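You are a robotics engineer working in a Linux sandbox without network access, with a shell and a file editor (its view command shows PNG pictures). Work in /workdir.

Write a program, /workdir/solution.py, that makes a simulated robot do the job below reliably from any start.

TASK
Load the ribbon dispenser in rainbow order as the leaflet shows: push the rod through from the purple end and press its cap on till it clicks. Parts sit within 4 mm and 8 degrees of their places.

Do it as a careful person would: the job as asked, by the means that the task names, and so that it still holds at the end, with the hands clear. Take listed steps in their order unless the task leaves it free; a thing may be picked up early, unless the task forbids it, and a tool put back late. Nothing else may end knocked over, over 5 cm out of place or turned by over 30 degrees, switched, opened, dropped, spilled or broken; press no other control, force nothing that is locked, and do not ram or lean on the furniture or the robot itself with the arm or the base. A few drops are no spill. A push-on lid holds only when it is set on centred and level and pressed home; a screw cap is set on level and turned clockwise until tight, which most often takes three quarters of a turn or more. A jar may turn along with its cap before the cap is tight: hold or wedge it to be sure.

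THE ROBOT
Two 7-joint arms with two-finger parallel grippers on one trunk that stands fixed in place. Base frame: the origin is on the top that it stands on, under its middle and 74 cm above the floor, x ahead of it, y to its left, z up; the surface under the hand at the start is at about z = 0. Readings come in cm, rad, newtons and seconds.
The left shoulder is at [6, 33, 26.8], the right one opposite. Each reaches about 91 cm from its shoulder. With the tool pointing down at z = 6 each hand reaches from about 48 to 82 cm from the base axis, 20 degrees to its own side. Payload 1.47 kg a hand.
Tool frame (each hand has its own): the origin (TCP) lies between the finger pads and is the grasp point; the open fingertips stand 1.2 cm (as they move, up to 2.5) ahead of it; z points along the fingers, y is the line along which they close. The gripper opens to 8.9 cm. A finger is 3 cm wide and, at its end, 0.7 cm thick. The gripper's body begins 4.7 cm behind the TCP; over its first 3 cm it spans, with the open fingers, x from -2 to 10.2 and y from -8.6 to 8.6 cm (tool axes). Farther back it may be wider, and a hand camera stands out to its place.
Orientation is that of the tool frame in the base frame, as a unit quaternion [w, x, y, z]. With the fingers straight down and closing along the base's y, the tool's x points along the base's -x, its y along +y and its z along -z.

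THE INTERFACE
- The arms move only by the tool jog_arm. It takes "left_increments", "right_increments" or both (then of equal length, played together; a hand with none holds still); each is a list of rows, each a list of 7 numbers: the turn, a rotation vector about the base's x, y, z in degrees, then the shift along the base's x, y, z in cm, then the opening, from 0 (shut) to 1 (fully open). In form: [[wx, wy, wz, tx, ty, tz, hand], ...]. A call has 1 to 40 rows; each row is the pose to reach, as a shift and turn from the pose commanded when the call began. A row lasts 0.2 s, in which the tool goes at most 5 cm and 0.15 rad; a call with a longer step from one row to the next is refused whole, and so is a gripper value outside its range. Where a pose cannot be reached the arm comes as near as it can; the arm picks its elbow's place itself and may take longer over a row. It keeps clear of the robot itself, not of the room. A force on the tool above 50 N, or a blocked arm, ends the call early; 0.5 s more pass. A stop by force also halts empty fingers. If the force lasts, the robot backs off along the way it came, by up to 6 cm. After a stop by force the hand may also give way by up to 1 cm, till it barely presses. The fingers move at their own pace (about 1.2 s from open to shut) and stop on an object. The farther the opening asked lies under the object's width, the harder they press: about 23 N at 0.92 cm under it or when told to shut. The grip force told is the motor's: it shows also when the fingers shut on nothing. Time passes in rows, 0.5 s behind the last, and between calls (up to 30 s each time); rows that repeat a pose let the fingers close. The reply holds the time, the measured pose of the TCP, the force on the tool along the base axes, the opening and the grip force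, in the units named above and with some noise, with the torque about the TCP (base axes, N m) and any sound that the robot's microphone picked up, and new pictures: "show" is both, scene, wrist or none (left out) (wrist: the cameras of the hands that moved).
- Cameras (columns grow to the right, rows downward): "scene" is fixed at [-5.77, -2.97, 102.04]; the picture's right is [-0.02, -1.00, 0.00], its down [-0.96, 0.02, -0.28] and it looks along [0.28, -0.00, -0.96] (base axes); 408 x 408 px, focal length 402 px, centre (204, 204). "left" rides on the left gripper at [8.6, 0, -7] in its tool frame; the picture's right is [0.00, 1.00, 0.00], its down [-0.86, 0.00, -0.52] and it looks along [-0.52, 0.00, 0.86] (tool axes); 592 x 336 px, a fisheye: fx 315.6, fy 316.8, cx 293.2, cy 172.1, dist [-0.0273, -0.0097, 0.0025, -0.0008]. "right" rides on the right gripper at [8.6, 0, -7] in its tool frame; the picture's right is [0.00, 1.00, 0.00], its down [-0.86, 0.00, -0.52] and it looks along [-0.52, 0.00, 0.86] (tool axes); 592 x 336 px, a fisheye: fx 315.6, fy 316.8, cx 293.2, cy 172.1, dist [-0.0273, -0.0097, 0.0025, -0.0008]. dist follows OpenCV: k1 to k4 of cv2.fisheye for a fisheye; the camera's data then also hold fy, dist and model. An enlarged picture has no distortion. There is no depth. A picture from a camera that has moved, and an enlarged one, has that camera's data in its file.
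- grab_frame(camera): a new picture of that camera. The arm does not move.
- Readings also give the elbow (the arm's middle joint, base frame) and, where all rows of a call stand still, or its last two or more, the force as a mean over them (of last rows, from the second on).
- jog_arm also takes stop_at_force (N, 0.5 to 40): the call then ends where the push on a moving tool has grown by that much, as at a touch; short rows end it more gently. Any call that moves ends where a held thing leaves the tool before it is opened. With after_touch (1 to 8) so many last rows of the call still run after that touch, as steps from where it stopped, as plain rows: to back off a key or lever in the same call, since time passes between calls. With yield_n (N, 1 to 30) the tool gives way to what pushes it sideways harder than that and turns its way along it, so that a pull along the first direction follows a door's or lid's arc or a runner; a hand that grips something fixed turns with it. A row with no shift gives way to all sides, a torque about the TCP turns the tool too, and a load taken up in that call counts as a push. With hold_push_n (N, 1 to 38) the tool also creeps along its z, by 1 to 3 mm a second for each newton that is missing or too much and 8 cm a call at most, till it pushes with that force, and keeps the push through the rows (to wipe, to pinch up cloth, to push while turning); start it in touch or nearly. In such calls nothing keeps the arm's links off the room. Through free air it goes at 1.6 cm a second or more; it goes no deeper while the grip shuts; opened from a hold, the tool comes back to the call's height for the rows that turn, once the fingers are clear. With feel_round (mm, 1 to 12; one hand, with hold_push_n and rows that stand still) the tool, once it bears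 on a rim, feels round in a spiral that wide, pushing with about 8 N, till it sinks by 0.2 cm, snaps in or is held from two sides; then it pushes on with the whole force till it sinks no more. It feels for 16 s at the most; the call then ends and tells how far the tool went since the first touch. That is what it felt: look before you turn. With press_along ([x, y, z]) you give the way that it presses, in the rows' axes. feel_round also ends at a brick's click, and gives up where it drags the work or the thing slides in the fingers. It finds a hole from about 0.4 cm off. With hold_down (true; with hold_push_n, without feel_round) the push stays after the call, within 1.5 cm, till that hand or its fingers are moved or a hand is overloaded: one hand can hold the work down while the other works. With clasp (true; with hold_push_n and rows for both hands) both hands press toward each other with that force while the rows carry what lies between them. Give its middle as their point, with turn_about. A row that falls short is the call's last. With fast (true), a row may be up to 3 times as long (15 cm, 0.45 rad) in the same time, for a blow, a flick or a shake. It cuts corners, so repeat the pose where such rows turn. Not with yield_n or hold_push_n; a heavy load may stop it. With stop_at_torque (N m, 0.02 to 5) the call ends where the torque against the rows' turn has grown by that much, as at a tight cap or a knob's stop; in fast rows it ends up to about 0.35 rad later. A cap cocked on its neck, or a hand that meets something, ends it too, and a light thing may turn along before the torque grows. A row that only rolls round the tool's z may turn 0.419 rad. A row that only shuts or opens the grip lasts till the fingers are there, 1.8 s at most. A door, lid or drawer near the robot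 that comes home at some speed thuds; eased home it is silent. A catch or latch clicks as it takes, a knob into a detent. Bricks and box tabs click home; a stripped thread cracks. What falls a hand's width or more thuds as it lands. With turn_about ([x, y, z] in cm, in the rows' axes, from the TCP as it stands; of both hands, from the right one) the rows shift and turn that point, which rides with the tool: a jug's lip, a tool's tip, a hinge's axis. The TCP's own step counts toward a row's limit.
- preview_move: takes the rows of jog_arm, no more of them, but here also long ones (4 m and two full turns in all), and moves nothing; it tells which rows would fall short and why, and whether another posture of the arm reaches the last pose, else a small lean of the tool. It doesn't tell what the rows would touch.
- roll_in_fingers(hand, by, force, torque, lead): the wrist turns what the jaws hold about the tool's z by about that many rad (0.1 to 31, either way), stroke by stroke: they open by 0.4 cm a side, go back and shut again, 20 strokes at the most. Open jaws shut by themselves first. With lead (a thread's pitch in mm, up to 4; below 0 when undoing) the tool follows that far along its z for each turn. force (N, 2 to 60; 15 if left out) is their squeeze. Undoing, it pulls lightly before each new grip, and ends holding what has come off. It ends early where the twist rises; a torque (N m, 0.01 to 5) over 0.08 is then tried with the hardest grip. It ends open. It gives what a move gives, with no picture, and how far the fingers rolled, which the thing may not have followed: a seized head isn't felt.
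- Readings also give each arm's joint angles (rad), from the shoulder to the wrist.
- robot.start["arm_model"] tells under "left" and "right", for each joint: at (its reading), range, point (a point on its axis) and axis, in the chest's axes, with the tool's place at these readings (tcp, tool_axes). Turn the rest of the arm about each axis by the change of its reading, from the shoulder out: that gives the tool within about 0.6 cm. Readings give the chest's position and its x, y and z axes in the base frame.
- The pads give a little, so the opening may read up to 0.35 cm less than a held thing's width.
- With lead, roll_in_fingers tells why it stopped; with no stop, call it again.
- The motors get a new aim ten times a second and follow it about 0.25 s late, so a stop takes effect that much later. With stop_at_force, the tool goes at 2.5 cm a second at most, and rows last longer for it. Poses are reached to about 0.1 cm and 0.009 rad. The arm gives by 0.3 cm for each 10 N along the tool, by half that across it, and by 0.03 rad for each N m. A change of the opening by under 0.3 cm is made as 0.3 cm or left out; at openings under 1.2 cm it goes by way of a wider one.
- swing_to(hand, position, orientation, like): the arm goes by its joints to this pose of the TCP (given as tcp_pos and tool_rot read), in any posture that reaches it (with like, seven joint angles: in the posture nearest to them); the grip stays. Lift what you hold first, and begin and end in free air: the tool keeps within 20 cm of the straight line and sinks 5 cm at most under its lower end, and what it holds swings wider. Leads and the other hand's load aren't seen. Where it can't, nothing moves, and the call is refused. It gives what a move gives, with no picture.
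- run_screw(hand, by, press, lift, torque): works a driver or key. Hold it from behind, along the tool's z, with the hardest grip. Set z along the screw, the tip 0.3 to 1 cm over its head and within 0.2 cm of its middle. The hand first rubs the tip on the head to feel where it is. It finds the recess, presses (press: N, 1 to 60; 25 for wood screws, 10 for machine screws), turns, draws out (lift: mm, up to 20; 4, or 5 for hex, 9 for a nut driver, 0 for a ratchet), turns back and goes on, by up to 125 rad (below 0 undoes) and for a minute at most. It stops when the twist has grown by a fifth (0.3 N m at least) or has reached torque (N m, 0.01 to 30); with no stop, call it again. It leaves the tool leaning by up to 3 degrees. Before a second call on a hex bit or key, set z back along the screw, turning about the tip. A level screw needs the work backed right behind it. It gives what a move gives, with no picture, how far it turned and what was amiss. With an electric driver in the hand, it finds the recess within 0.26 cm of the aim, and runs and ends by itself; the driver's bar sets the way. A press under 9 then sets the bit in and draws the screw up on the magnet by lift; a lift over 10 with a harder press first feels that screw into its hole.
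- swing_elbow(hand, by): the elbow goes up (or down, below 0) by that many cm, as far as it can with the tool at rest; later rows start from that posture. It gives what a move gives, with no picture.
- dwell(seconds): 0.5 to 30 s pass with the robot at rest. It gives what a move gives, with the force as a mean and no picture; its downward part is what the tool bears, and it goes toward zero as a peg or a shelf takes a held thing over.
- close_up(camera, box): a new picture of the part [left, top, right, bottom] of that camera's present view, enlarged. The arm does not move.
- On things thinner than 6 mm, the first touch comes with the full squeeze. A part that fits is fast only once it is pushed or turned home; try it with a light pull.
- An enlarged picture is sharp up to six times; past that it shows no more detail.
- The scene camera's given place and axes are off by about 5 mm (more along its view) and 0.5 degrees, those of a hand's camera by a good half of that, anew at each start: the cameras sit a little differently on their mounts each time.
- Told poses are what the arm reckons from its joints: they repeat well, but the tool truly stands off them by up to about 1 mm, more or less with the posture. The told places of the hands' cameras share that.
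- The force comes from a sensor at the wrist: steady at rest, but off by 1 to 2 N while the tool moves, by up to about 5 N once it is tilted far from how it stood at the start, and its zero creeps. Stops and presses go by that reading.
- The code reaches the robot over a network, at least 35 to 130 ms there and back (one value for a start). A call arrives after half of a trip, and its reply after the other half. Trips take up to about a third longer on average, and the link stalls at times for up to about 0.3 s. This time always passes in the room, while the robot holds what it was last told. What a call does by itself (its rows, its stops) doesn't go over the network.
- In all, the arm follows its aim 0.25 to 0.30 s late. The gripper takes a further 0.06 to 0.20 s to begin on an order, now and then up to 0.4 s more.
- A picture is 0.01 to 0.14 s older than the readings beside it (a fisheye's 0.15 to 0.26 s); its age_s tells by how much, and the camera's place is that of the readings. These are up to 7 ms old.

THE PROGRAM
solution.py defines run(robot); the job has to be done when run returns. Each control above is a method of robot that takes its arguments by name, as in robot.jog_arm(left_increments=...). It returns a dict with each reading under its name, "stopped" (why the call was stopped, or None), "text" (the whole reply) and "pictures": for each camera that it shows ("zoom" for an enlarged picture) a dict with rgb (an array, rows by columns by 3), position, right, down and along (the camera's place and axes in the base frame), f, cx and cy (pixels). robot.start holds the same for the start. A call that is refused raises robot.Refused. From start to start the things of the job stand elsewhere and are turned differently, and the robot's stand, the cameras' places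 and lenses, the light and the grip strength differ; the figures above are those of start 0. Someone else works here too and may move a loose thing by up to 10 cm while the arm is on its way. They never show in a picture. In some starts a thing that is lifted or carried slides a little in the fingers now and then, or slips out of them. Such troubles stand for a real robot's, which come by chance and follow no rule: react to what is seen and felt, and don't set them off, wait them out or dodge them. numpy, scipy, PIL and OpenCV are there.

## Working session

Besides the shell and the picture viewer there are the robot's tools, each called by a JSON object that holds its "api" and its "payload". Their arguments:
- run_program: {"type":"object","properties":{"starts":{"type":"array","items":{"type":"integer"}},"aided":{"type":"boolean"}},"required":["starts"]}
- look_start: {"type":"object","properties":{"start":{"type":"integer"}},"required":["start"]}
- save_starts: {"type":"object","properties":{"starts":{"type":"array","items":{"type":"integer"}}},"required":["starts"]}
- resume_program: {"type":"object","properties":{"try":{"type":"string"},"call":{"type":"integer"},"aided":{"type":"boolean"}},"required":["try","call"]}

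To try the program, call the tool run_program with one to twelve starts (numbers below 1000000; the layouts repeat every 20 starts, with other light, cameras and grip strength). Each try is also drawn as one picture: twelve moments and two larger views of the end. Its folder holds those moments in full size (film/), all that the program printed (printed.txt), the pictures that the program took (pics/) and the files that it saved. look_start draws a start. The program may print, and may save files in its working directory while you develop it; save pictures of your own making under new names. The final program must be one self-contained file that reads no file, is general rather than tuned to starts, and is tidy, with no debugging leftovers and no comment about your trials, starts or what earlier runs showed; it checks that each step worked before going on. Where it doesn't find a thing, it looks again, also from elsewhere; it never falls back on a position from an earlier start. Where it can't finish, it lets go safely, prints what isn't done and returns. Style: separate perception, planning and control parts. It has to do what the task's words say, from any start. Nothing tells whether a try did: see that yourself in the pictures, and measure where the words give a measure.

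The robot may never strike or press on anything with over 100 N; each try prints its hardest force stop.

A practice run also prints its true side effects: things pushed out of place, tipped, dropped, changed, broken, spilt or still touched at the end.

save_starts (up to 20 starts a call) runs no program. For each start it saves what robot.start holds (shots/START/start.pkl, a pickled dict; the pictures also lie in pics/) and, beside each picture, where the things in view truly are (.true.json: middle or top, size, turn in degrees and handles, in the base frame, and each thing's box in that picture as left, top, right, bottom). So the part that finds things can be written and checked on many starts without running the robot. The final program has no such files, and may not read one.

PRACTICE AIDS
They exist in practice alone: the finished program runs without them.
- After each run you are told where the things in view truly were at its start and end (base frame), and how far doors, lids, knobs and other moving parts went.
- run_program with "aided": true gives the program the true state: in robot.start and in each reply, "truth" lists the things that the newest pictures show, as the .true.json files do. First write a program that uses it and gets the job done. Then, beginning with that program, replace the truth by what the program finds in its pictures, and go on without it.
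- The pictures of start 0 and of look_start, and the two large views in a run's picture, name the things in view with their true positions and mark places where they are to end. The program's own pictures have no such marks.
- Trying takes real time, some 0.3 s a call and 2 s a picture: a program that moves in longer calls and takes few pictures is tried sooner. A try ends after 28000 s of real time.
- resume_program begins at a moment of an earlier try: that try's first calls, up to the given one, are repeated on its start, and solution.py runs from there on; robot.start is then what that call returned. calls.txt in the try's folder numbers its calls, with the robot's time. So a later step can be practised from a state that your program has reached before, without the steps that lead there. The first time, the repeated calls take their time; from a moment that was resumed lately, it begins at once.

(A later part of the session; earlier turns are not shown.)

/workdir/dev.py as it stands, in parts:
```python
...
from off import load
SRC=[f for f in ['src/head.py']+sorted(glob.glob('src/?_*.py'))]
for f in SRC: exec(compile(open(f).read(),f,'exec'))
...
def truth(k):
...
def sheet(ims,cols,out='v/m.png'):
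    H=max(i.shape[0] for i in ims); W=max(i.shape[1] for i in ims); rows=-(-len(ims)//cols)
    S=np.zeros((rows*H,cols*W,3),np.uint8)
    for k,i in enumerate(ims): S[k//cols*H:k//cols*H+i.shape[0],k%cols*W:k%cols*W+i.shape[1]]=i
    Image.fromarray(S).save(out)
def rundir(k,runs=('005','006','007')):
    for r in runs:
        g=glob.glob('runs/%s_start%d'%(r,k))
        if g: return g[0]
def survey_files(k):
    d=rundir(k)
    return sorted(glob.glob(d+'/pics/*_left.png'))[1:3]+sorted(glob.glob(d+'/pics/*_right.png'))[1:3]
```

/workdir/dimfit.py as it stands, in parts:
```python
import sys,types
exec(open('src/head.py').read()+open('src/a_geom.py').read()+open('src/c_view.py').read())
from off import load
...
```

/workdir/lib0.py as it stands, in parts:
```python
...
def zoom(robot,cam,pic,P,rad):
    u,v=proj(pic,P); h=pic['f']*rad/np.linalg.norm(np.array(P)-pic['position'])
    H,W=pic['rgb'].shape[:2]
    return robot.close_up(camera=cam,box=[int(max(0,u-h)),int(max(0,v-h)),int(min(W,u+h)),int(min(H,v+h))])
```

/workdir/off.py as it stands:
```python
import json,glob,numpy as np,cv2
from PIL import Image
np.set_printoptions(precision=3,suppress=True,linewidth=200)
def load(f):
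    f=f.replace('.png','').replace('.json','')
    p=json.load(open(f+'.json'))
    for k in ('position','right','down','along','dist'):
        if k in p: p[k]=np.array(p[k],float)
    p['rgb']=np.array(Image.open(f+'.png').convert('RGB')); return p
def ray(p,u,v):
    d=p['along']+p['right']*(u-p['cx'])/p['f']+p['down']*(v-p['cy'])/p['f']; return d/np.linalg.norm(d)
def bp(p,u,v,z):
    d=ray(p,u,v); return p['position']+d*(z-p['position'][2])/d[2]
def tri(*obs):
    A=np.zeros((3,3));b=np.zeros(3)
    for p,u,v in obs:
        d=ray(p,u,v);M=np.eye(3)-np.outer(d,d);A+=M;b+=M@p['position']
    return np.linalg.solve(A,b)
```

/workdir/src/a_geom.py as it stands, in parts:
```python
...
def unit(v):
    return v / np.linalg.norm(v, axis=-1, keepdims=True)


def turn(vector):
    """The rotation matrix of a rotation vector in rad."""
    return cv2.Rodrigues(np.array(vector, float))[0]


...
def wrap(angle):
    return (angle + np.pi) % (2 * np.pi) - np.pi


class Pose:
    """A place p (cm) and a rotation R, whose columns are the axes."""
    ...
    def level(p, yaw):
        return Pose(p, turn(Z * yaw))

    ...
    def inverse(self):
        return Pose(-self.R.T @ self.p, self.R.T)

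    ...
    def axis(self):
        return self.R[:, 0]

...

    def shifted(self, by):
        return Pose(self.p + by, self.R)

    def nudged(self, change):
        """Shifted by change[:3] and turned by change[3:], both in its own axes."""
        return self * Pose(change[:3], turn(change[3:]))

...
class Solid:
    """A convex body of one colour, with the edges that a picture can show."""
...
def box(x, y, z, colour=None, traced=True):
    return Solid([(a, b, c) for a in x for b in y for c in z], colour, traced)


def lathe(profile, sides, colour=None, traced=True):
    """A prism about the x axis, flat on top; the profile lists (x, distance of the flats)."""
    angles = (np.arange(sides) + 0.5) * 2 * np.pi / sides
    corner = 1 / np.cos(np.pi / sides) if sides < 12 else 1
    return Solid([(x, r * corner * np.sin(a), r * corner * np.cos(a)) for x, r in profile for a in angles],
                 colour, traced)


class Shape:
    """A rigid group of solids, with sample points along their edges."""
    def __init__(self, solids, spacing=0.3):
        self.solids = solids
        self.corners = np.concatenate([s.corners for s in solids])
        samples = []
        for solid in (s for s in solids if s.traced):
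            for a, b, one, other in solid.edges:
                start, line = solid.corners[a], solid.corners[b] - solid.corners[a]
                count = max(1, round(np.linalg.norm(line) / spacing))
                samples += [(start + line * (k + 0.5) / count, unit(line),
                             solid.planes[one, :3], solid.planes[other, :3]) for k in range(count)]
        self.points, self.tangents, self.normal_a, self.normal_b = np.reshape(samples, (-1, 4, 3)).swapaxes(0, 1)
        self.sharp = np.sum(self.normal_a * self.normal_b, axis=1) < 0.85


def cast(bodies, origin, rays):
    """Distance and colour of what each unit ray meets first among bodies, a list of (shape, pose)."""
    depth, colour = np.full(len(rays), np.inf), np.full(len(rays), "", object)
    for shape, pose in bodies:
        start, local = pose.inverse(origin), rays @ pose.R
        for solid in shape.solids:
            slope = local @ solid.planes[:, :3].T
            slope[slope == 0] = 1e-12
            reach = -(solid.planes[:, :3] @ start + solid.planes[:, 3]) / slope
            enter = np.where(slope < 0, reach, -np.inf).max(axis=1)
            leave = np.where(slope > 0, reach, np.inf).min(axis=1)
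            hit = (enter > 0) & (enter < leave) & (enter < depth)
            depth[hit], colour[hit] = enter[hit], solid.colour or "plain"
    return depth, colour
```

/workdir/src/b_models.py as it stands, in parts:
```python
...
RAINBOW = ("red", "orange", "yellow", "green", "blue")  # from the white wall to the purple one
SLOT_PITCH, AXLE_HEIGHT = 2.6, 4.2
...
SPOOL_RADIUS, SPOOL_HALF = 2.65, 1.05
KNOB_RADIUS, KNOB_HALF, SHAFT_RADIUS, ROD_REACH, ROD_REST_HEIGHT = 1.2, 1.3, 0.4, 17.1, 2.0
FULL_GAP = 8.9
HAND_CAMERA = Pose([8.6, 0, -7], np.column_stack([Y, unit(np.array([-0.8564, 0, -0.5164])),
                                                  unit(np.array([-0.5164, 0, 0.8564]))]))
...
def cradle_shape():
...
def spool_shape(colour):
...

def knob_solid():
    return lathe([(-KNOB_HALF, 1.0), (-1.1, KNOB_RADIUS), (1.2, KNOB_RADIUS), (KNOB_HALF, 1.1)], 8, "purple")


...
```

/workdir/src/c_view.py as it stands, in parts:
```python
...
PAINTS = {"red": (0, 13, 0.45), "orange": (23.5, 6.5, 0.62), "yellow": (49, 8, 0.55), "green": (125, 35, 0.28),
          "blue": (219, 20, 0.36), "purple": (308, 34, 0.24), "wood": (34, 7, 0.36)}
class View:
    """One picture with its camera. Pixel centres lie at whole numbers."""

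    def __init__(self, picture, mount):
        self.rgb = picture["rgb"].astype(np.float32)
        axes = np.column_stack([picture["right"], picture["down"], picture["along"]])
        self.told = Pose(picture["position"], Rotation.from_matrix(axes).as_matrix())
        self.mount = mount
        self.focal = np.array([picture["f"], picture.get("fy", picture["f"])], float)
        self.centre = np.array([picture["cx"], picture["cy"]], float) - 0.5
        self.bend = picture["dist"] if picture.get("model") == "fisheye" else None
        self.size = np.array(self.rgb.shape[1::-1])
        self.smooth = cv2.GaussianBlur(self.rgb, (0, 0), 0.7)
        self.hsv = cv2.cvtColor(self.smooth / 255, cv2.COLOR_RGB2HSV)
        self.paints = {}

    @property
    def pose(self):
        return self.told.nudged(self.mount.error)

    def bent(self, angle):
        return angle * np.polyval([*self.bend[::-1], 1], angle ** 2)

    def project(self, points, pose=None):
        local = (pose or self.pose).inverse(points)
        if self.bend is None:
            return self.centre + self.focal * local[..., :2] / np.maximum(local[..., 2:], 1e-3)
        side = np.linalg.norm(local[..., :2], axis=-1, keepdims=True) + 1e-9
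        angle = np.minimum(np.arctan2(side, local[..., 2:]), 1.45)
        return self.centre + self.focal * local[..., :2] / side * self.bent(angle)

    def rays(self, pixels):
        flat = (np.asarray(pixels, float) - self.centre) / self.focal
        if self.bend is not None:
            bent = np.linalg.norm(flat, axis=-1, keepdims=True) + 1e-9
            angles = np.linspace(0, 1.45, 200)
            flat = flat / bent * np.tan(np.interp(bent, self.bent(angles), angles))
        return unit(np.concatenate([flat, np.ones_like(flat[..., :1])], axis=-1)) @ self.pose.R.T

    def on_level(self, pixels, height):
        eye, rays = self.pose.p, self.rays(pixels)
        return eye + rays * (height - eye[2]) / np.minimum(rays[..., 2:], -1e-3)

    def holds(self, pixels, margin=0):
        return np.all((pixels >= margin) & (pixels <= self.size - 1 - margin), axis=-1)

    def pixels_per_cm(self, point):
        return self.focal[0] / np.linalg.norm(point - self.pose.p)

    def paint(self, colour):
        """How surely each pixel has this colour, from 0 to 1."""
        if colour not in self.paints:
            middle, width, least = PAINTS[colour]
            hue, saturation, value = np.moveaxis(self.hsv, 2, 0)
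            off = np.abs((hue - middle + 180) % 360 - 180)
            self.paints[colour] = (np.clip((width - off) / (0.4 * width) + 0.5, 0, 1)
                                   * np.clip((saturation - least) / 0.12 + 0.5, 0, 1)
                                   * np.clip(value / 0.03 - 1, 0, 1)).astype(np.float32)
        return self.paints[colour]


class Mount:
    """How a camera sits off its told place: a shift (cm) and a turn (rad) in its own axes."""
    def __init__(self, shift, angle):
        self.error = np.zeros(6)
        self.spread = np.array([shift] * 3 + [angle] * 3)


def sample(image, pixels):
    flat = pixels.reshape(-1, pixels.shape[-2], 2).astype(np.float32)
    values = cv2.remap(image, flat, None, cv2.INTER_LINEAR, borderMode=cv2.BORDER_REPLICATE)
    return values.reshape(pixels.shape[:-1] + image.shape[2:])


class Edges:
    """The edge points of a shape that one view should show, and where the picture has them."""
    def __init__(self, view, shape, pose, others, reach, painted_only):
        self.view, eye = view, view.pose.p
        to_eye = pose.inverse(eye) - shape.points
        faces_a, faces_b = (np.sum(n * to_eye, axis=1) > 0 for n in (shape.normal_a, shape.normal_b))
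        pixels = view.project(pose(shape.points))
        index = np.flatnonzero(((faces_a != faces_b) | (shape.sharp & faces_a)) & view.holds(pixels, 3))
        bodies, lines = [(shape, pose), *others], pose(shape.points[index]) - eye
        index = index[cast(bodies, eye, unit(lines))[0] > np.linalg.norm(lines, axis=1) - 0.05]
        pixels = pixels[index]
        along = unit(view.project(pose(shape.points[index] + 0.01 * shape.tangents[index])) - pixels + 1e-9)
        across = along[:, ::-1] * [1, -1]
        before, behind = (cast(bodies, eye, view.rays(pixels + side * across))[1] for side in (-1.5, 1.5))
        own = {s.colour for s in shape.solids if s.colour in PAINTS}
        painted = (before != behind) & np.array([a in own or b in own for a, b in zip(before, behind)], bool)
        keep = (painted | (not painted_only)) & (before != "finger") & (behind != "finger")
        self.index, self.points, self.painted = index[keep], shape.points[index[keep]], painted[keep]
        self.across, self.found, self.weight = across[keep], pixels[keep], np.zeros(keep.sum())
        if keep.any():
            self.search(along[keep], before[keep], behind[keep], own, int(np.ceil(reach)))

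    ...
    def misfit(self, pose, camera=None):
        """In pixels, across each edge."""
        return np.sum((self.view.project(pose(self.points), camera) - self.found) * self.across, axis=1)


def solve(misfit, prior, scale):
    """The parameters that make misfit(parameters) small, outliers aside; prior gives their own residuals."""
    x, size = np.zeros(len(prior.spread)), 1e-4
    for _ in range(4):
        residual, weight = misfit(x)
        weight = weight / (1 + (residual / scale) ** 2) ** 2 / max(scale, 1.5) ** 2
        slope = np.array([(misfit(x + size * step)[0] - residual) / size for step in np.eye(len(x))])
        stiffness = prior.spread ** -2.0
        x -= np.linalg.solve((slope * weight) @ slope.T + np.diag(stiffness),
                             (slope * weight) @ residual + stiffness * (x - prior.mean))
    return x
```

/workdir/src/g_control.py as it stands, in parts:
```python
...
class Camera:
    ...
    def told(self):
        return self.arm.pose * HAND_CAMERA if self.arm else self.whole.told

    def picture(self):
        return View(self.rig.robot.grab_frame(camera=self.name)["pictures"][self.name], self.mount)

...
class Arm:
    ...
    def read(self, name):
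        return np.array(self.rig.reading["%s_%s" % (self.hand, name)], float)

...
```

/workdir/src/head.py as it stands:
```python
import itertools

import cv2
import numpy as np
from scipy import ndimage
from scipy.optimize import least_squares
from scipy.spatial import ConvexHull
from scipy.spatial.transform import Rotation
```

View /workdir/v/m.png

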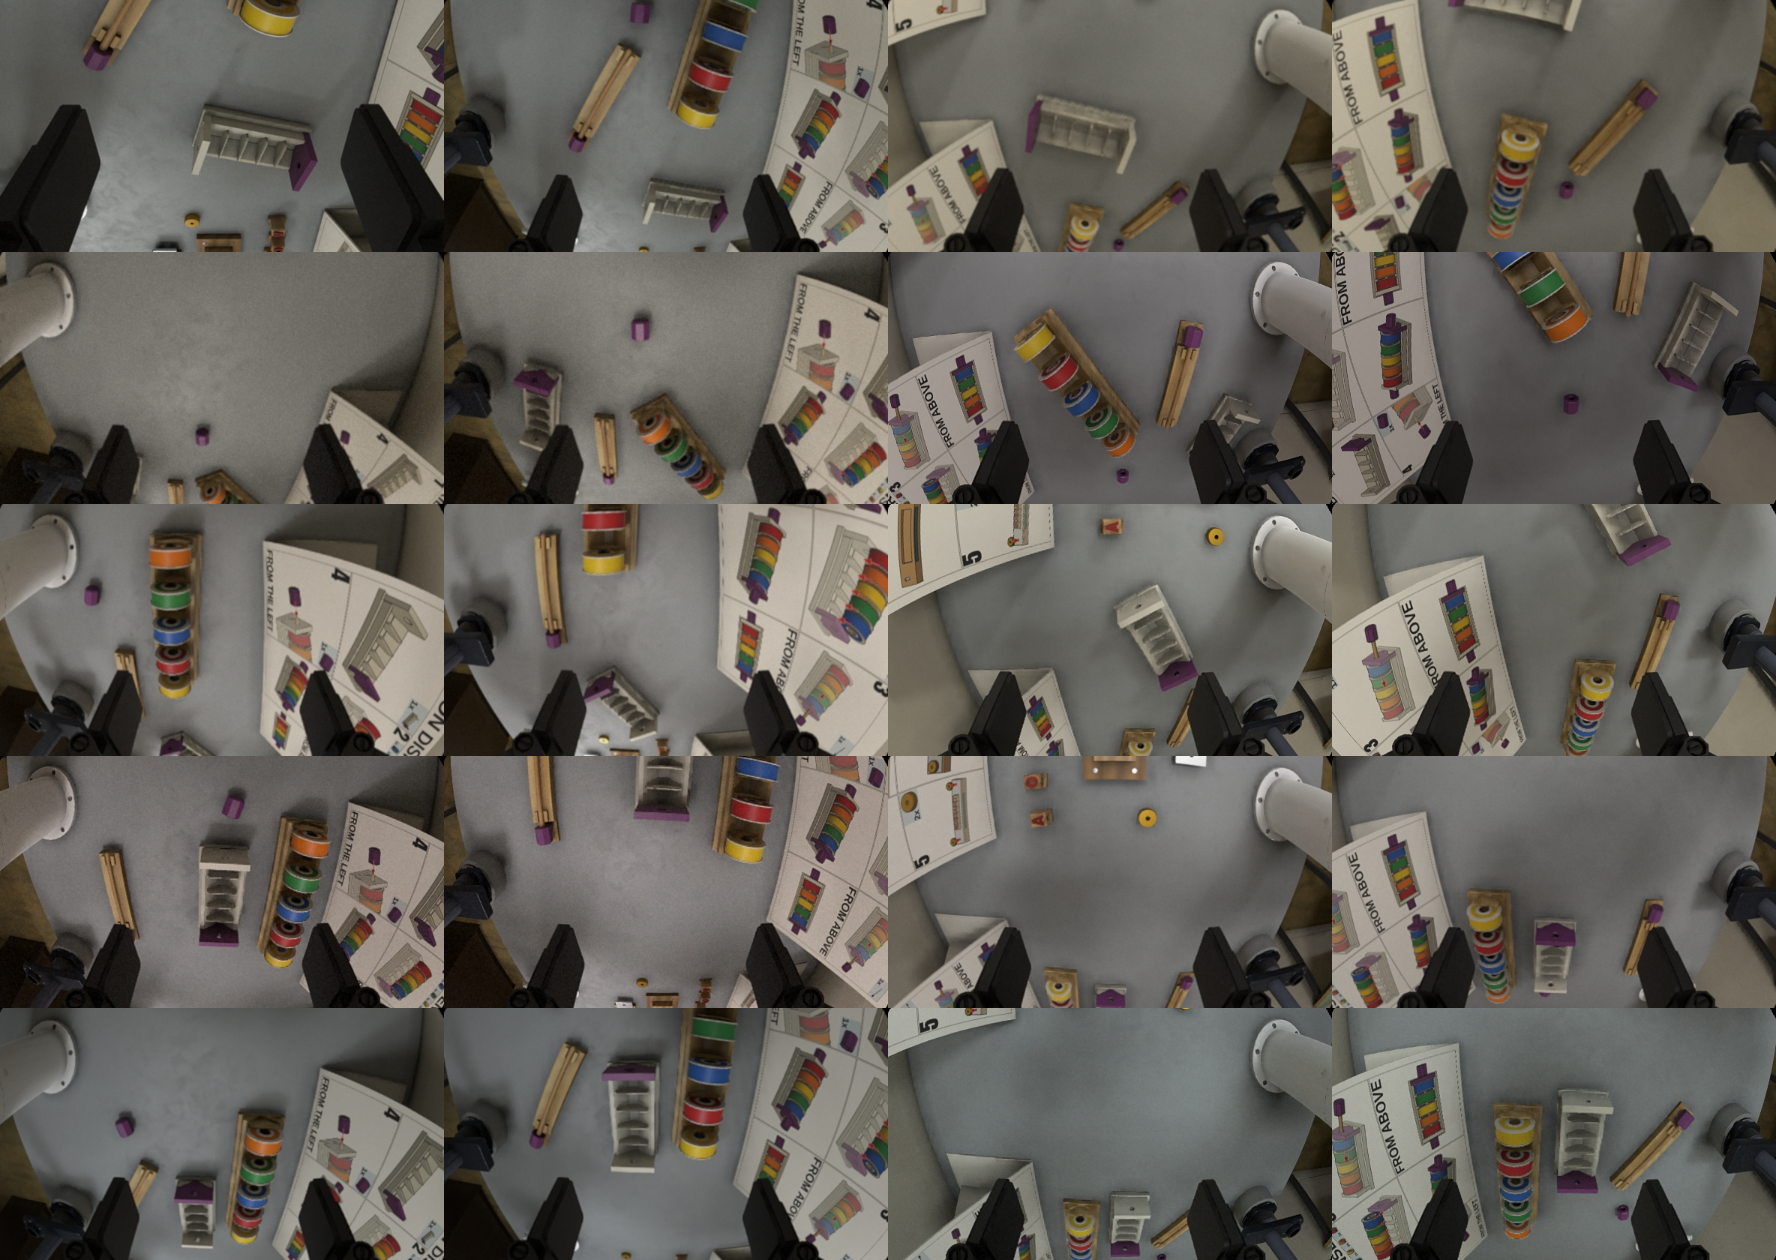

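```bash
cd /workdir; python3 - <<'E'
s=open('src/head.py').read()
s=s.replace("import itertools\n","import functools\nimport itertools\n").replace("from scipy.optimize import least_squares\n","")
open('src/head.py','w').write(s)

s=open('src/a_geom.py').read()
s=s.replace('''        self.corners = np.concatenate([s.corners for s in solids])
''','''        self.corners = np.concatenate([s.corners for s in solids])
        self.middle = (self.corners.min(axis=0) + self.corners.max(axis=0)) / 2
        self.radius = np.linalg.norm(self.corners - self.middle, axis=1).max()
''')
s=s.replace('''        for solid in shape.solids:
            slope = local''','''        if np.linalg.norm(np.cross(local, shape.middle - start), axis=1).min(initial=np.inf) > shape.radius:
            continue
        for solid in shape.solids:
            slope = local''')
s=s.replace('''    def shifted(self, by):''','''    @property
    def upright(self):
        """Rolled about its x so that its z points up as far as it can."""
        return self * Pose(R=turn(X * np.arctan2(-self.R[2, 1], self.R[2, 2])))

    def shifted(self, by):''')
open('src/a_geom.py','w').write(s)

s=open('src/b_models.py').read()
a=s.index('def knob_solid')
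s=s[:a]+'''KNOB = lathe([(-KNOB_HALF, 1.0), (-1.1, KNOB_RADIUS), (1.2, KNOB_RADIUS), (KNOB_HALF, 1.1)], 8, "purple")
SHAFT = lathe([(KNOB_HALF, SHAFT_RADIUS), (ROD_REACH - 0.35, SHAFT_RADIUS), (ROD_REACH, 0.17)], 24)
SHAPES = {"cradle": cradle_shape(), **{colour: spool_shape(colour) for colour in RAINBOW},
          "rod": Shape([KNOB, SHAFT], 0.2), "cap": Shape([KNOB], 0.15)}
# The ways in which a part can lie: the height of its origin, and how far its x dips.
LIES = {"cradle": [(0, 0)], "rod": [(2.0, 0), (1.25, 0.05)], "cap": [(KNOB_RADIUS, 0), (KNOB_HALF, -np.pi / 2)],
        **{colour: [(AXLE_HEIGHT, 0), (SPOOL_RADIUS, 0), (SPOOL_HALF, -np.pi / 2)] for colour in RAINBOW}}


def fingertip(gap):
    """How far the fingertips stand ahead of the TCP; they swing on links."""
    return float(np.interp(gap, (0, 0.8, 2.4, 3.5, 5.3, 6.5, 7.7, 8.9), (2.43, 2.5, 2.53, 2.47, 2.24, 2, 1.66, 1.2)))


@functools.cache
def hand_shape(gap):
    """The gripper with its camera and wrist, in the tool's frame."""
    tip, inner = fingertip(gap), gap / 2
    knuckle, behind = np.interp(gap, (0, 2.4, 5.3, 8.9), (5.6, 6.5, 7.6, 8.8)), np.interp(gap, (2.4, 8.9), (4.2, 6.4))
    boxes = [((-2.2, 2.2), (-5.4, 5.4), (-4.2, -7.5)), ((-5.6, 4), (-5.4, 5.4), (-7.5, -13)),
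             ((7, 11.2), (-2.2, 2.2), (-6.4, -12)), ((-4.5, 4.5), (-4.5, 4.5), (-13, -30))]
    solids = [box(*sides, "hand") for sides in boxes]
    for side in (1, -1):
        link = [(inner + 0.6, tip - 2), (inner + 1.5, tip - 2), (inner - 0.3, tip - 5), (knuckle, -behind),
                (knuckle, -behind - 2), (0, -7)]
        solids += [box((-1.65, 1.65), (side * (inner - 0.05), side * (inner + 0.7)), (tip, tip - 4.1), "hand"),
                   Solid([(x, side * y, z) for x in (-1.5, 1.5) for y, z in link], "hand")]
    return Shape(solids, 1.0)


def finger_outline():
    """The ends of the open fingers, exactly as their own camera sees them."""
    solids = []
    for side in (1, -1):
        for width, tip, inner, outer in ((1.41, 1.09, 4.44, 4.64), (1.65, 1.05, 4.64, 5.12)):
            solids.append(Solid([(sign * x, side * y, z) for sign in (1, -1) for y in (inner, outer)
                                 for x, z in ((width - 0.17, tip), (width, tip - 0.17), (width, -2))], "black"))
        solids.append(box((-1.7, 1.7), (side * 4.8, side * 6), (-0.5, -4), "hand", False))
    return Shape(solids, 0.08)
'''
s=s.replace("ROD_REACH, ROD_REST_HEIGHT = 1.2, 1.3, 0.4, 17.1, 2.0","ROD_REACH = 1.2, 1.3, 0.4, 17.1")
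open('src/b_models.py','w').write(s)

s=open('src/c_view.py').read()
s=s.replace('''    def __init__(self, picture, mount):
        self.rgb = picture["rgb"].astype(np.float32)''','''    def __init__(self, picture, mount, hands=()):
        self.rgb, self.hands = picture["rgb"].astype(np.float32) * mount.balance, list(hands)''')
s=s.replace('''        if colour not in self.paints:
            middle''','''        if colour == "black":
            return np.clip(3 - 5 * self.hsv[..., 2] / np.median(self.hsv[..., 2]), 0, 1)
        if colour not in self.paints:
            middle''')
s=s.replace('''        self.error = np.zeros(6)
''','''        self.error, self.balance = np.zeros(6), np.ones(3, np.float32)
''')
s=s.replace("[(shape, pose), *others], pose","[(shape, pose), *others, *view.hands], pose")
s=s.replace('''if s.colour in PAINTS}''','''if s.colour not in (None, "hand")}''').replace('"finger"','"hand"')
a=s.index('def solve')
s=s[:a]+'''def solve(misfit, weight, change, freedom, scale):
    """Improves the change of a pose so that misfit(change) gets small, outliers aside."""
    for _ in range(3):
        residual = misfit(change)
        trust = weight / (1 + (residual / scale) ** 2) ** 2 / np.maximum(scale, 1.5) ** 2
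        slope = np.array([(misfit(change + 1e-4 * step) - residual) / 1e-4 for step in np.eye(6)])
        stiffness = np.asarray(freedom) ** -2.0
        change = change - np.linalg.solve((slope * trust) @ slope.T + np.diag(stiffness),
                                          (slope * trust) @ residual + stiffness * change)
    return change


def fit(shape, pose, views, freedom, slack, others=()):
    """Moves a shape, which may be off by slack (cm), onto its edges in the views. freedom is the spread of its
    shifts and turns. Returns the pose and, for each view, the share of its edges that the picture bears out."""
    change, zooms = np.zeros(6), np.array([view.pixels_per_cm(pose(shape.middle)) for view in views])
    while True:
        reaches = np.maximum(slack * zooms, 2)
        edges = [Edges(view, shape, pose.nudged(change), others, reach, slack > 0.45)
                 for view, reach in zip(views, reaches)]
        scale = np.concatenate([np.full(len(e.weight), max(0.7, reach / 3)) for e, reach in zip(edges, reaches)])
        change = solve(lambda x: np.concatenate([e.misfit(pose.nudged(x)) for e in edges]),
                       np.concatenate([e.weight for e in edges]), change, freedom, scale)
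        if reaches.max() <= 2.5:
            return pose.nudged(change), np.array([e.support(pose.nudged(change)) for e in edges])
        slack *= 0.55


def calibrate(view, tool):
    """Finds how a hand's camera sits on its mount from the open fingers in its picture."""
    shape, mount = finger_outline(), view.mount
    for reach in (16, 12, 8, 5, 3, 2):
        edges = Edges(view, shape, tool, (), reach, True)
        mount.error = solve(lambda x: edges.misfit(tool, view.told.nudged(x)), edges.weight, mount.error,
                            mount.spread, max(0.7, reach / 3))
    return edges.support(tool)
'''
s=s.replace('''* self.across, axis=1)

''','''* self.across, axis=1)

    def support(self, pose):
        """The share of the edges found where they should be, or nan if the view shows too few."""
        good = self.weight * np.exp(-(self.misfit(pose) / 1.5) ** 2)
        if self.painted.sum() < 10:
            return np.nan
        return np.sqrt(good.mean() * good[self.painted].mean())

''',1)
open('src/c_view.py','w').write(s)
E
cat > cal5.py <<'E'
exec(open('dev.py').read())
M=pickle.load(open('cal3.pkl','rb')); R=[]
tcp=lambda e:HAND_CAMERA.nudged(e).inverse([0,0,0])-HAND_CAMERA.inverse([0,0,0])
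out={}
for k in range(12):
    zs=sorted(glob.glob(rundir(k)+'/pics/*zoom.png'))
    for h,f in zip(('left','right'),zs):
        v=View(load(f),Mount(0.2,0.004)); v.told=HAND_CAMERA
        t=time.time(); s=calibrate(v,Pose()); d=tcp(v.mount.error)-tcp(M[k,h]); R.append(d)
        print(k,h,round(s,2),v.mount.error[:3],np.degrees(v.mount.error[3:]),d,round(time.time()-t,2)); out[k,h]=v.mount.error
print(np.median(R,0)); pickle.dump(out,open('cal5.pkl','wb'))
E
python3 cal5.py
```

```text
0 left 0.82 [-0.103 -0.17   0.283] [0.072 0.059 0.151] [ 0.003  0.003 -0.009] 0.1
0 right 0.81 [-0.081 -0.043 -0.052] [-0.034  0.061  0.177] [0.004 0.001 0.001] 0.1
1 left 0.77 [-0.114 -0.021 -0.316] [-0.023 -0.017  0.179] [ 0.001  0.001 -0.004] 0.1
1 right 0.8 [-0.015 -0.141 -0.303] [ 0.03  -0.016 -0.035] [-0.     0.002 -0.008] 0.13
2 left 0.77 [-0.079  0.001  0.036] [-0.056  0.025  0.191] [ 0.001  0.001 -0.004] 0.16
2 right 0.85 [-0.223 -0.133  0.119] [ 0.051 -0.163 -0.112] [ 0.007  0.002 -0.004] 0.15
3 left 0.81 [ 0.227 -0.101 -0.071] [ 0.014  0.034 -0.075] [-0.001  0.001 -0.004] 0.16
3 right 0.8 [0.146 0.109 0.305] [-0.007  0.04   0.091] [-0.086 -0.036 -0.193] 0.15
4 left 0.78 [0.012 0.06  0.214] [ 0.003 -0.047 -0.076] [-0.     0.001 -0.008] 0.15
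4 right 0.81 [ 0.116  0.095 -0.061] [ 0.007  0.078 -0.008] [ 0.     0.002 -0.005] 0.15
5 left 0.78 [ 0.043  0.193 -0.02 ] [-0.044 -0.047 -0.374] [-0.007  0.002 -0.005] 0.15
5 right 0.81 [-0.14   0.087  0.143] [ 0.017 -0.001  0.108] [ 0.008 -0.003 -0.009] 0.12
6 left 0.8 [ 0.048 -0.108 -0.131] [ 0.047 -0.066 -0.156] [-0.004 -0.003 -0.003] 0.11
6 right 0.82 [ 0.094 -0.129  0.189] [-0.024  0.062 -0.095] [-0.001  0.002 -0.001] 0.15
7 left 0.81 [ 0.044 -0.307  0.015] [0.117 0.107 0.111] [ 0.392 -1.089  2.47 ] 0.15
7 right 0.85 [0.075 0.026 0.353] [ 0.028 -0.079 -0.173] [ 0.001  0.002 -0.006] 0.11
8 left 0.77 [-0.06  -0.102  0.012] [-0.029  0.093  0.128] [-0.001  0.005 -0.002] 0.1
8 right 0.82 [-0.015  0.063 -0.335] [-0.047 -0.122 -0.038] [ 0.011 -0.005 -0.   ] 0.11
9 left 0.77 [-0.075  0.014 -0.363] [-0.043 -0.039 -0.089] [-0.002  0.    -0.007] 0.12
9 right 0.79 [ 0.062  0.001 -0.001] [ 0.009 -0.035 -0.129] [0.003 0.003 0.   ] 0.13
10 left 0.78 [-0.088  0.275  0.099] [-0.05  -0.001 -0.001] [-0.001  0.002 -0.006] 0.1
10 right 0.74 [ 0.13  -0.048 -0.011] [0.    0.077 0.207] [0.009 0.007 0.   ] 0.15
11 left 0.8 [ 0.017 -0.017 -0.671] [-0.085 -0.069 -0.042] [-0.007  0.014 -0.012] 0.15
11 right 0.8 [-0.168 -0.219 -0.396] [-0.024 -0.059 -0.137] [-0.     0.001 -0.004] 0.15
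[ 0.     0.002 -0.004]
```

```bash
cd /workdir; cat > src/d_find.py <<'E'
# ---------------------------------------------------------------- perception: finding the parts

TABLE = np.array([[3.0, -48.0], [64.0, 48.0]])  # where parts are looked for
ON_TABLE = (1, 1, 0.05, 0.003, 0.003, 0.2)  # how freely a fit may shift and turn a part in its own axes
LOOSE = (1, 1, 0.3, 0.05, 0.05, 0.2)


def colour_of(name):
    return name if name in RAINBOW else "purple"


def painted_corners(name):
    """The corners of the solid that gives a part its colour."""
    return next(s.corners for s in SHAPES[name].solids if s.colour == colour_of(name))


def outline(pixels):
    return cv2.convexHull(np.asarray(pixels, np.float32))[:, 0]


def overlap(one, other):
    """The common area of two convex outlines as a share of their joint area."""
    common = max(cv2.intersectConvexConvex(one, other)[0], 0)
    return common / max(cv2.contourArea(one) + cv2.contourArea(other) - common, 1)


def blobs(view, colour):
    """The outlines of the patches of a colour."""
    mask = view.paint(colour) > 0.5
    labels = ndimage.label(cv2.dilate(mask.astype(np.uint8), np.ones((3, 3))))[0] * mask
    patches = [np.argwhere(labels[part] == k + 1)[:, ::-1] + (part[1].start, part[0].start)
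               for k, part in enumerate(ndimage.find_objects(labels)) if part]
    return [outline(np.concatenate([patch - 0.4, patch + 0.4])) for patch in patches if len(patch) > 25]


def in_sight(view, points):
    """Which points lie in the picture and behind no hand."""
    lines = points - view.pose.p
    return view.holds(view.project(points), 1) & (cast(view.hands, view.pose.p, unit(lines))[0]
                                                  > np.linalg.norm(lines, axis=1))


def guesses(view, blob, name):
    """Poses in which the part's coloured solid would look like this blob."""
    corners = painted_corners(name)
    middle, spot = corners.mean(axis=0), (blob.min(axis=0) + blob.max(axis=0)) / 2
    for height, dip in LIES[name]:
        lie = Pose(Z * height, turn(Y * dip))
        place = view.on_level(spot, lie(middle)[2])
        if np.any(place[:2] < TABLE[0]) or np.any(place[:2] > TABLE[1]):
            continue
        ranked = []
        for yaw in np.radians(np.arange(0, 180, 15) if abs(dip) < 1 else [0]):
            pose = Pose.level([0, 0, 0], yaw) * lie
            pose = pose.shifted(place - pose(middle))
            ranked.append((overlap(blob, outline(view.project(pose(corners)))), pose))
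        for likeness, pose in sorted(ranked, key=lambda pair: -pair[0])[:2]:
            if likeness > 0.4:
                yield pose
                if name == "cradle":
                    yield pose * Pose.level(2 * middle * [1, 1, 0], np.pi)


def along_wood(views, pose):
    """The rod turned about its knob to where the most wood shows along its shaft, and the share of wood."""
    yaws = np.radians(np.arange(0, 360, 1.5))
    reach, slope = np.linspace(2, ROD_REACH - 0.5, 20), pose.axis[2]
    points = pose.p + np.column_stack([np.cos(yaws), np.sin(yaws), np.full(len(yaws), slope)])[:, None] * reach[:, None]
    wood, seen = np.zeros(len(yaws)), np.zeros(len(yaws))
    for view in views:
        clear = in_sight(view, points.reshape(-1, 3)).reshape(len(yaws), -1)
        wood += np.sum(clear * sample(view.paint("wood"), view.project(points)), axis=1)
        seen += clear.sum(axis=1)
    share = wood / (seen + 2)
    best = np.argmax(ndimage.gaussian_filter1d(share, 2, mode="wrap"))
    return Pose(pose.p, turn(Z * (yaws[best] - pose.yaw)) @ pose.R), share[best]


def find(name, views, known):
    """Looks for a part all over the views; known holds the other parts' poses. Returns its pose or None."""
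    corners, colour = painted_corners(name), colour_of(name)
    patches = [blobs(view, colour) for view in views]
    others = [(SHAPES[other], pose) for other, pose in known.items() if other != name]
    taken = [pose(painted_corners(other).mean(axis=0)) for other, pose in known.items()
             if other != name and colour_of(other) == colour]
    ranked = []
    for pose in (pose for view, found in zip(views, patches) for blob in found for pose in guesses(view, blob, name)):
        points = pose(corners)
        if all(np.linalg.norm(points.mean(axis=0) - place) > 1.5 for place in taken):
            likeness = [max((overlap(blob, outline(view.project(points))) for blob in found), default=0)
                        for view, found in zip(views, patches) if in_sight(view, points[::3]).mean() > 0.7]
            ranked.append((sum(likeness) / (len(likeness) + 0.5), pose))
    tried, results = [], []
    for likeness, pose in sorted(ranked, key=lambda pair: -pair[0]):
        if likeness < 0.25 or len(tried) == 6:
            break
        if any(distance < 1 and angle < 0.3 for distance, angle in map(pose.apart, tried)):
            continue
        tried.append(pose)
        pose, wood = along_wood(views, pose) if name == "rod" else (pose, 1)
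        near = [view for view in views if in_sight(view, pose(corners[::3])).mean() > 0.5]
        if near and wood > 0.5:
            pose, support = fit(SHAPES[name], pose, near, ON_TABLE, 1.0, others)
            results.append((np.nansum(support) / (np.isfinite(support).sum() + 0.3) * wood, pose))
    merit, pose = max(results, key=lambda pair: pair[0], default=(0, None))
    if DEBUG: print(name, [(round(m,2),p) for m,p in sorted(results,key=lambda r:-r[0])[:3]], round(sorted(r[0] for r in ranked)[-1],2))
    return pose if merit > 0.3 else None
E
cat >> dev.py <<'E'
DEBUG=False
def survey_views(k):
    M=pickle.load(open('cal5.pkl','rb')); V=[]; mounts={}
    for f in survey_files(k):
        h='left' if 'left' in f else 'right'; p=load(f)
        if h not in mounts:
            m=mounts[h]=Mount(.2,.004); m.error=M[k,h]
            rgb=p['rgb'].reshape(-1,3)+1.0
            m.balance=(1/np.median(rgb/rgb.mean(1,keepdims=True),0)).astype(np.float32)
        v=View(p,mounts[h]); v.hands=[(hand_shape(8.9),v.told*HAND_CAMERA.inverse)]; V.append(v)
    return V
def err(name,pose,true):
    d=true.inverse(pose.p); a=np.degrees(wrap(pose.yaw-true.yaw))
    if name not in('cradle','rod'): a=(a+90)%180-90
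    return '%s %s %.1f'%(name,d.round(2),a)
E
cat > f1.py <<'E'
exec(open('dev.py').read())
DEBUG='-d' in sys.argv
for k in [int(a) for a in sys.argv[1:] if a[0]!='-']:
    V=survey_views(k); P,T=truth(k); known={}; t=time.time(); out=[]
    for name in SHAPES:
        p=find(name,V,known)
        if p is None: out.append(name+' MISSING'); continue
        known[name]=p; out.append(err(name,p,P[name]))
    print(k,round(time.time()-t,1),' | '.join(out))
E
python3 f1.py -d 0 1
```

```text
cradle [(np.float64(0.65), [12.08 -6.57 -0.08] heading 72.1 slope -0.1), (np.float64(0.64), [12.06 -6.56 -0.07] heading 72.0 slope -0.1), (np.float64(0.4), [16.29 6.38 -0.06] heading -108.1 slope -0.1)] 0.65
red [(np.float64(0.5), [40.83 -21.36 4.19] heading 122.4 slope -0.0), (np.float64(0.29), [41.12 -20.55 2.65] heading 123.6 slope -0.0), (np.float64(0.15), [41.51 -22.43 4.21] heading 165.5 slope 0.0)] 0.41
orange [(np.float64(0.53), [32.40 -8.24 4.15] heading 122.9 slope -0.0), (np.float64(0.24), [32.65 -8.54 4.23] heading 138.3 slope -0.0), (np.float64(0.2), [33.67 -8.58 4.21] heading -1.8 slope 0.0)] 0.4
yellow [(np.float64(0.4), [43.56 -25.71 4.14] heading 125.8 slope 0.0), (np.float64(0.26), [44.30 -25.05 2.65] heading 120.8 slope 0.0)] 0.39
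green [(np.float64(0.52), [35.24 -12.63 4.20] heading 122.1 slope -0.0), (np.float64(0.4), [35.14 -12.57 4.15] heading 126.2 slope 0.0), (np.float64(0.19), [35.39 -12.32 2.66] heading 120.9 slope 0.0)] 0.5
blue [(np.float64(0.55), [38.05 -17.03 4.22] heading 122.4 slope -0.1), (np.float64(0.22), [38.19 -15.85 2.63] heading 124.5 slope 0.0), (np.float64(0.2), [38.44 -15.75 2.63] heading 117.3 slope 0.0)] 0.34
rod [(np.float64(0.43), [22.00 -25.71 1.95] heading 82.0 slope -0.0)] 0.73
cap [(np.float64(0.67), [30.80 6.34 1.12] heading 90.6 slope 0.0), (np.float64(0.59), [30.82 6.40 0.96] heading -89.6 slope 85.6), (np.float64(0.47), [30.84 6.36 1.22] heading 5.1 slope -0.0)] 0.74
0 10.1 cradle [-0.08 -0.01 -0.08] 0.1 | red [-0.07  0.01 -0.03] -0.6 | orange [-0.11  0.08 -0.07] -0.1 | yellow [-0.02  0.18 -0.08] 2.8 | green [-0.13  0.03 -0.02] -0.9 | blue [-0.14  0.03 -0.  ] -0.6 | rod [-0.05 -0.03 -0.05] -2.0 | cap [ 0.06  0.01 -0.08] 1.6
cradle [(np.float64(0.6), [34.53 -12.42 -0.10] heading -1.5 slope 0.0), (np.float64(0.6), [34.53 -12.39 -0.08] heading -1.6 slope 0.0), (np.float64(0.27), [48.13 -12.87 -0.03] heading 177.4 slope -0.1)] 0.62
red [(np.float64(0.43), [27.80 12.22 4.16] heading 89.4 slope -0.0), (np.float64(0.19), [27.49 11.96 2.66] heading 90.4 slope 0.0), (np.float64(0.14), [27.63 10.88 4.19] heading 126.6 slope -0.0)] 0.42
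orange [] 0.19
yellow [(np.float64(0.54), [27.85 7.05 4.13] heading 89.1 slope -0.0), (np.float64(0.2), [27.53 5.76 2.65] heading 103.1 slope 0.0), (np.float64(0.17), [27.60 8.48 4.19] heading 50.4 slope 0.0)] 0.36
green [(np.float64(0.33), [27.45 21.73 2.64] heading 92.7 slope 0.0), (np.float64(0.27), [27.49 21.98 4.22] heading 108.0 slope 0.0)] 0.31
blue [(np.float64(0.14), [27.68 16.11 4.20] heading 124.5 slope 0.0), (np.float64(0.12), [62.60 18.11 4.21] heading 72.8 slope 0.0)] 0.26
rod [(np.float64(0.38), [10.21 -2.67 1.99] heading 63.8 slope 0.0), (np.float64(0.37), [10.19 -2.67 1.97] heading 62.5 slope -0.0), (np.float64(0.28), [9.58 -2.36 1.27] heading 64.8 slope -2.8)] 0.68
cap [(np.float64(0.69), [20.90 17.33 1.10] heading 97.5 slope 0.0), (np.float64(0.48), [20.92 17.30 0.93] heading -89.9 slope 82.6), (np.float64(0.31), [52.39 25.36 1.20] heading 66.9 slope 0.0)] 0.68
1 12.4 cradle [ 0.03 -0.02 -0.1 ] -0.5 | red [ 0.02  0.   -0.06] -1.6 | orange MISSING | yellow [ 0.05 -0.05 -0.09] -1.9 | green [-0.86  0.26 -1.58] 1.7 | blue MISSING | rod [-0.09 -0.17 -0.01] -2.2 | cap [ 0.07 -0.   -0.1 ] 0.5
```

```bash
cd /workdir; python3 - <<'E'
s=open('src/c_view.py').read()
s=s.replace('''    def pixels_per_cm(''','''    @functools.cached_property
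    def clear(self):
        """1 where no hand is in the way, else 0."""
        coarse = np.stack(np.meshgrid(*(np.arange(0, n, 4) + 1.5 for n in self.size)), axis=-1)
        free = np.isinf(cast(self.hands, self.pose.p, self.rays(coarse.reshape(-1, 2)))[0]).reshape(coarse.shape[:2])
        free = cv2.erode(free.astype(np.float32), np.ones((3, 3)))
        return cv2.resize(free, tuple(self.size), interpolation=cv2.INTER_NEAREST)

    def shows(self, pixels):
        return self.holds(pixels) * sample(self.clear, pixels)

    def pixels_per_cm(''')
open('src/c_view.py','w').write(s)
E
cat > src/d_find.py <<'E'
# ---------------------------------------------------------------- perception: finding the parts

CELL = 0.5
GRID = np.stack(np.meshgrid(np.arange(-8, 66, CELL), np.arange(-52, 52, CELL), [0], indexing="ij"), axis=-1)[:, :, 0]
ON_TABLE = (1, 1, 0.05, 0.003, 0.003, 0.2)  # how freely a fit may shift and turn a part in its own axes
LOOSE = (1, 1, 0.3, 0.05, 0.05, 0.2)


def colour_of(name):
    return name if name in RAINBOW else "purple"


@functools.cache
def painted_part(name):
    """The solid that gives a part its colour."""
    return Shape([next(s for s in SHAPES[name].solids if s.colour == colour_of(name))])


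def bodies(poses, but=None):
    return [(SHAPES[name], pose) for name, pose in poses.items() if name != but]


def spots(views, colour, height):
    """The places at this height on whose colour the views agree, the surest first."""
    painted, seen = 0, 0.3
    for view in views:
        pixels = view.project(GRID + Z * height)
        shown = view.shows(pixels)
        painted, seen = painted + shown * sample(view.paint(colour), pixels), seen + shown
    share = ndimage.gaussian_filter(painted / seen, 1)
    peaks = (share == ndimage.maximum_filter(share, 7)) & (share > 0.3) & (GRID[..., 0] > 3)
    return GRID[peaks][np.argsort(-share[peaks])]


def likeness(name, pose, views, others, shifts=np.zeros((1, 3))):
    """For each shift of the part, how well its colour as the model has it covers that in the views: 0 to 1."""
    part, common, joint = painted_part(name), 0, 30
    lattice = np.mgrid[-1:1:21j, -1:1:21j].reshape(2, -1).T
    for view in views:
        middle = view.project(pose(part.middle))
        pixels = middle + lattice * 1.2 * part.radius * view.pixels_per_cm(pose(part.middle))
        pixels = pixels[view.shows(pixels) > 0.5]
        if len(pixels):
            meant = cast([(SHAPES[name], pose), *others], view.pose.p, view.rays(pixels))[1] == colour_of(name)
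            moved = pixels + (view.project(pose(part.middle) + shifts) - middle)[:, None]
            paint = sample(view.paint(colour_of(name)), moved)
            common, joint = common + paint @ meant, joint + meant.sum() + paint @ ~meant
    return common / joint + np.zeros(len(shifts))


def guesses(name, views, others):
    """Rough poses of a part with their likeness, for each way in which it can lie."""
    part, shifts = painted_part(name), np.mgrid[-1.2:1.2:7j, -1.2:1.2:7j, 0:1].reshape(3, -1).T
    for height, dip in LIES[name]:
        lie = Pose(Z * height, turn(Y * dip))
        for place in spots(views, colour_of(name), lie(part.corners)[:, 2].max() - 0.2)[:4]:
            ranked = []
            for yaw in np.radians(np.arange(0, 180, 15) if abs(dip) < 1 else [0]):
                pose = Pose.level(place, yaw) * lie.shifted(-lie(part.middle) * [1, 1, 0])
                scores = likeness(name, pose, views, others, shifts)
                ranked.append((scores.max(), pose.shifted(shifts[scores.argmax()])))
            score, pose = max(ranked, key=lambda pair: pair[0])
            yield score, pose
            if name == "cradle":
                yield score, pose * Pose.level(2 * part.middle * [1, 1, 0], np.pi)


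def along_wood(views, pose):
    """The rod turned about its knob to where the most wood shows along its shaft, and the share of wood."""
    yaws, reach = np.radians(np.arange(0, 360, 1.5)), np.linspace(2, ROD_REACH - 0.5, 20)[:, None]
    points = pose.p + np.column_stack([np.cos(yaws), np.sin(yaws), np.full(len(yaws), pose.axis[2])])[:, None] * reach
    wood, seen = 0, 2
    for view in views:
        pixels = view.project(points)
        shown = view.shows(pixels)
        wood, seen = wood + np.sum(shown * sample(view.paint("wood"), pixels), axis=1), seen + shown.sum(axis=1)
    best = np.argmax(ndimage.gaussian_filter1d(wood / seen, 2, mode="wrap"))
    return Pose(pose.p, turn(Z * (yaws[best] - pose.yaw)) @ pose.R), (wood / seen)[best]


def find(name, views, known):
    """Looks for a part all over the views; known holds the other parts' poses. Returns its pose or None."""
    others, middle, results = bodies(known, name), painted_part(name).middle, []
    taken = [pose(painted_part(other).middle) for other, pose in known.items() if other != name]
    ranked = sorted(((score, pose) for score, pose in guesses(name, views, others)
                     if all(np.linalg.norm(pose(middle) - place) > 1.8 for place in taken)), key=lambda pair: -pair[0])
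    for score, pose in ranked[:5]:
        pose, wood = along_wood(views, pose) if name == "rod" else (pose, 1)
        near = [view for view in views if view.shows(view.project(pose([middle])))[0]]
        if near and wood > 0.5 and score > max(0.2, 0.7 * ranked[0][0]):
            pose, support = fit(SHAPES[name], pose, near, ON_TABLE, 0.9, others)
            support = np.nansum(support) / (np.isfinite(support).sum() + 0.3)
            results.append((np.sqrt(support * likeness(name, pose, near, others)[0]) * wood, pose))
    merit, pose = max(results, key=lambda pair: pair[0], default=(0, None))
    if DEBUG: print(name, [(round(float(m),2),p) for m,p in sorted(results,key=lambda r:-r[0])[:3]], [round(float(r[0]),2) for r in ranked[:5]])
    return pose if merit > 0.3 else None
E
python3 f1.py -d 0 1
```

```text
cradle [(0.68, [12.06 -6.57 -0.07] heading 72.0 slope -0.1), (0.54, [16.28 6.38 -0.06] heading -108.1 slope -0.1)] [0.67, 0.67, 0.25, 0.25, 0.19]
red [(0.54, [40.83 -21.36 4.19] heading 122.3 slope -0.0)] [0.55, 0.36, 0.24, 0.21, 0.18]
orange [(0.57, [32.40 -8.24 4.16] heading 122.9 slope -0.0)] [0.53, 0.28, 0.25, 0.22, 0.19]
yellow [(0.5, [43.56 -25.76 4.15] heading 124.4 slope 0.0), (0.33, [44.32 -25.03 2.65] heading 120.7 slope 0.0)] [0.56, 0.46, 0.26, 0.22, 0.17]
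green [(0.54, [35.24 -12.63 4.20] heading 122.2 slope -0.0)] [0.56, 0.31, 0.29, 0.19, 0.18]
blue [(0.58, [38.05 -17.03 4.21] heading 122.3 slope -0.1)] [0.59, 0.34, 0.31, 0.23, 0.2]
rod [(0.48, [21.75 -25.48 1.24] heading 85.1 slope -2.9), (0.44, [21.99 -25.71 1.95] heading 81.8 slope -0.0)] [0.68, 0.66, 0.56, 0.53, 0.52]
cap [(0.7, [30.80 6.34 1.12] heading 90.7 slope 0.0), (0.66, [30.91 6.42 0.94] heading -89.9 slope 87.5), (0.43, [14.51 0.33 1.13] heading -90.0 slope 84.8)] [0.7, 0.69, 0.68, 0.66, 0.38]
0 13.3 cradle [-0.07  0.01 -0.07] 0.0 | red [-0.07  0.01 -0.03] -0.7 | orange [-0.12  0.08 -0.06] -0.1 | yellow [-0.06  0.21 -0.07] 1.4 | green [-0.13  0.04 -0.02] -0.8 | blue [-0.14  0.03 -0.01] -0.7 | rod [ 0.15  0.25 -0.76] 1.1 | cap [ 0.06  0.01 -0.08] 1.7
cradle [(0.58, [34.53 -12.42 -0.09] heading -1.5 slope 0.0), (0.38, [48.13 -12.83 -0.04] heading 177.6 slope -0.1), (0.35, [66.02 27.94 -0.00] heading -139.2 slope 0.0)] [0.54, 0.54, 0.44, 0.44, 0.2]
red [(0.5, [27.80 12.22 4.16] heading 89.4 slope -0.0)] [0.51, 0.28, 0.13, 0.13, 0.13]
orange [(0.36, [27.61 27.83 4.16] heading 89.8 slope 0.0), (0.3, [27.18 27.30 2.64] heading 88.6 slope 0.0), (0.3, [27.18 27.30 2.64] heading 88.6 slope 0.0)] [0.35, 0.29, 0.29, 0.13, 0.12]
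yellow [(0.56, [27.85 7.05 4.13] heading 89.0 slope -0.0)] [0.56, 0.27, 0.26, 0.21, 0.18]
green [(0.48, [27.66 22.60 4.15] heading 89.3 slope 0.0), (0.36, [27.23 21.77 2.64] heading 87.7 slope -0.0), (0.36, [27.23 21.77 2.64] heading 87.7 slope -0.0)] [0.46, 0.34, 0.33, 0.31, 0.28]
blue [(0.58, [27.72 17.40 4.15] heading 88.7 slope 0.0), (0.36, [27.29 16.34 2.66] heading 87.0 slope 0.0)] [0.6, 0.44, 0.32, 0.28, 0.28]
rod [(0.44, [10.22 -2.64 1.97] heading 61.0 slope -0.0), (0.35, [9.61 -2.36 1.25] heading 65.5 slope -2.9)] [0.74, 0.68, 0.63, 0.61, 0.59]
cap [(0.72, [20.91 17.33 1.10] heading 96.9 slope 0.0), (0.58, [20.98 17.31 0.93] heading -90.0 slope 82.5), (0.48, [52.39 25.36 1.20] heading 74.7 slope 0.0)] [0.75, 0.7, 0.64, 0.56, 0.54]
1 14.8 cradle [ 0.03 -0.02 -0.09] -0.5 | red [ 0.02  0.   -0.06] -1.6 | orange [ 0.03 -0.02 -0.06] -1.2 | yellow [ 0.05 -0.05 -0.09] -2.0 | green [-0.    0.04 -0.07] -1.7 | blue [-0.   -0.02 -0.07] -2.3 | rod [-0.06 -0.18 -0.03] -5.0 | cap [ 0.07  0.   -0.1 ] -0.1
```

```bash
cd /workdir; cat > m1.py <<'E'
exec(open('dev.py').read())
ims=[]
for k in [int(a) for a in sys.argv[1:]]:
    V=survey_views(k); best=np.full(GRID.shape[:2],9.0); second=best.copy()
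    for v in V:
        rgb=cv2.GaussianBlur(v.rgb,(0,0),1.5)+4
        ch=rgb/rgb.mean(2,keepdims=True)
        px=v.project(GRID); sh=v.shows(px)>0.5
        c=sample(ch,px); inner=sh&(GRID[...,0]>8)&(GRID[...,0]<40)&(abs(GRID[...,1])<28)
        med=np.median(c[inner],0)
        d=np.linalg.norm(c-med,axis=2); d[~sh]=9
        best=np.minimum(best,d)
    im=cv2.applyColorMap(np.clip(best/0.2*255,0,255).astype(np.uint8),cv2.COLORMAP_JET)[...,::-1].copy(); im[best>8]=0
    ims.append(cv2.resize(im[::-1,::-1],None,fx=2,fy=2,interpolation=cv2.INTER_NEAREST))
sheet(ims,4)
E
python3 m1.py 0 1 2 3 4 5 6 7 8 9 10 11
```

```text
(no output)
```

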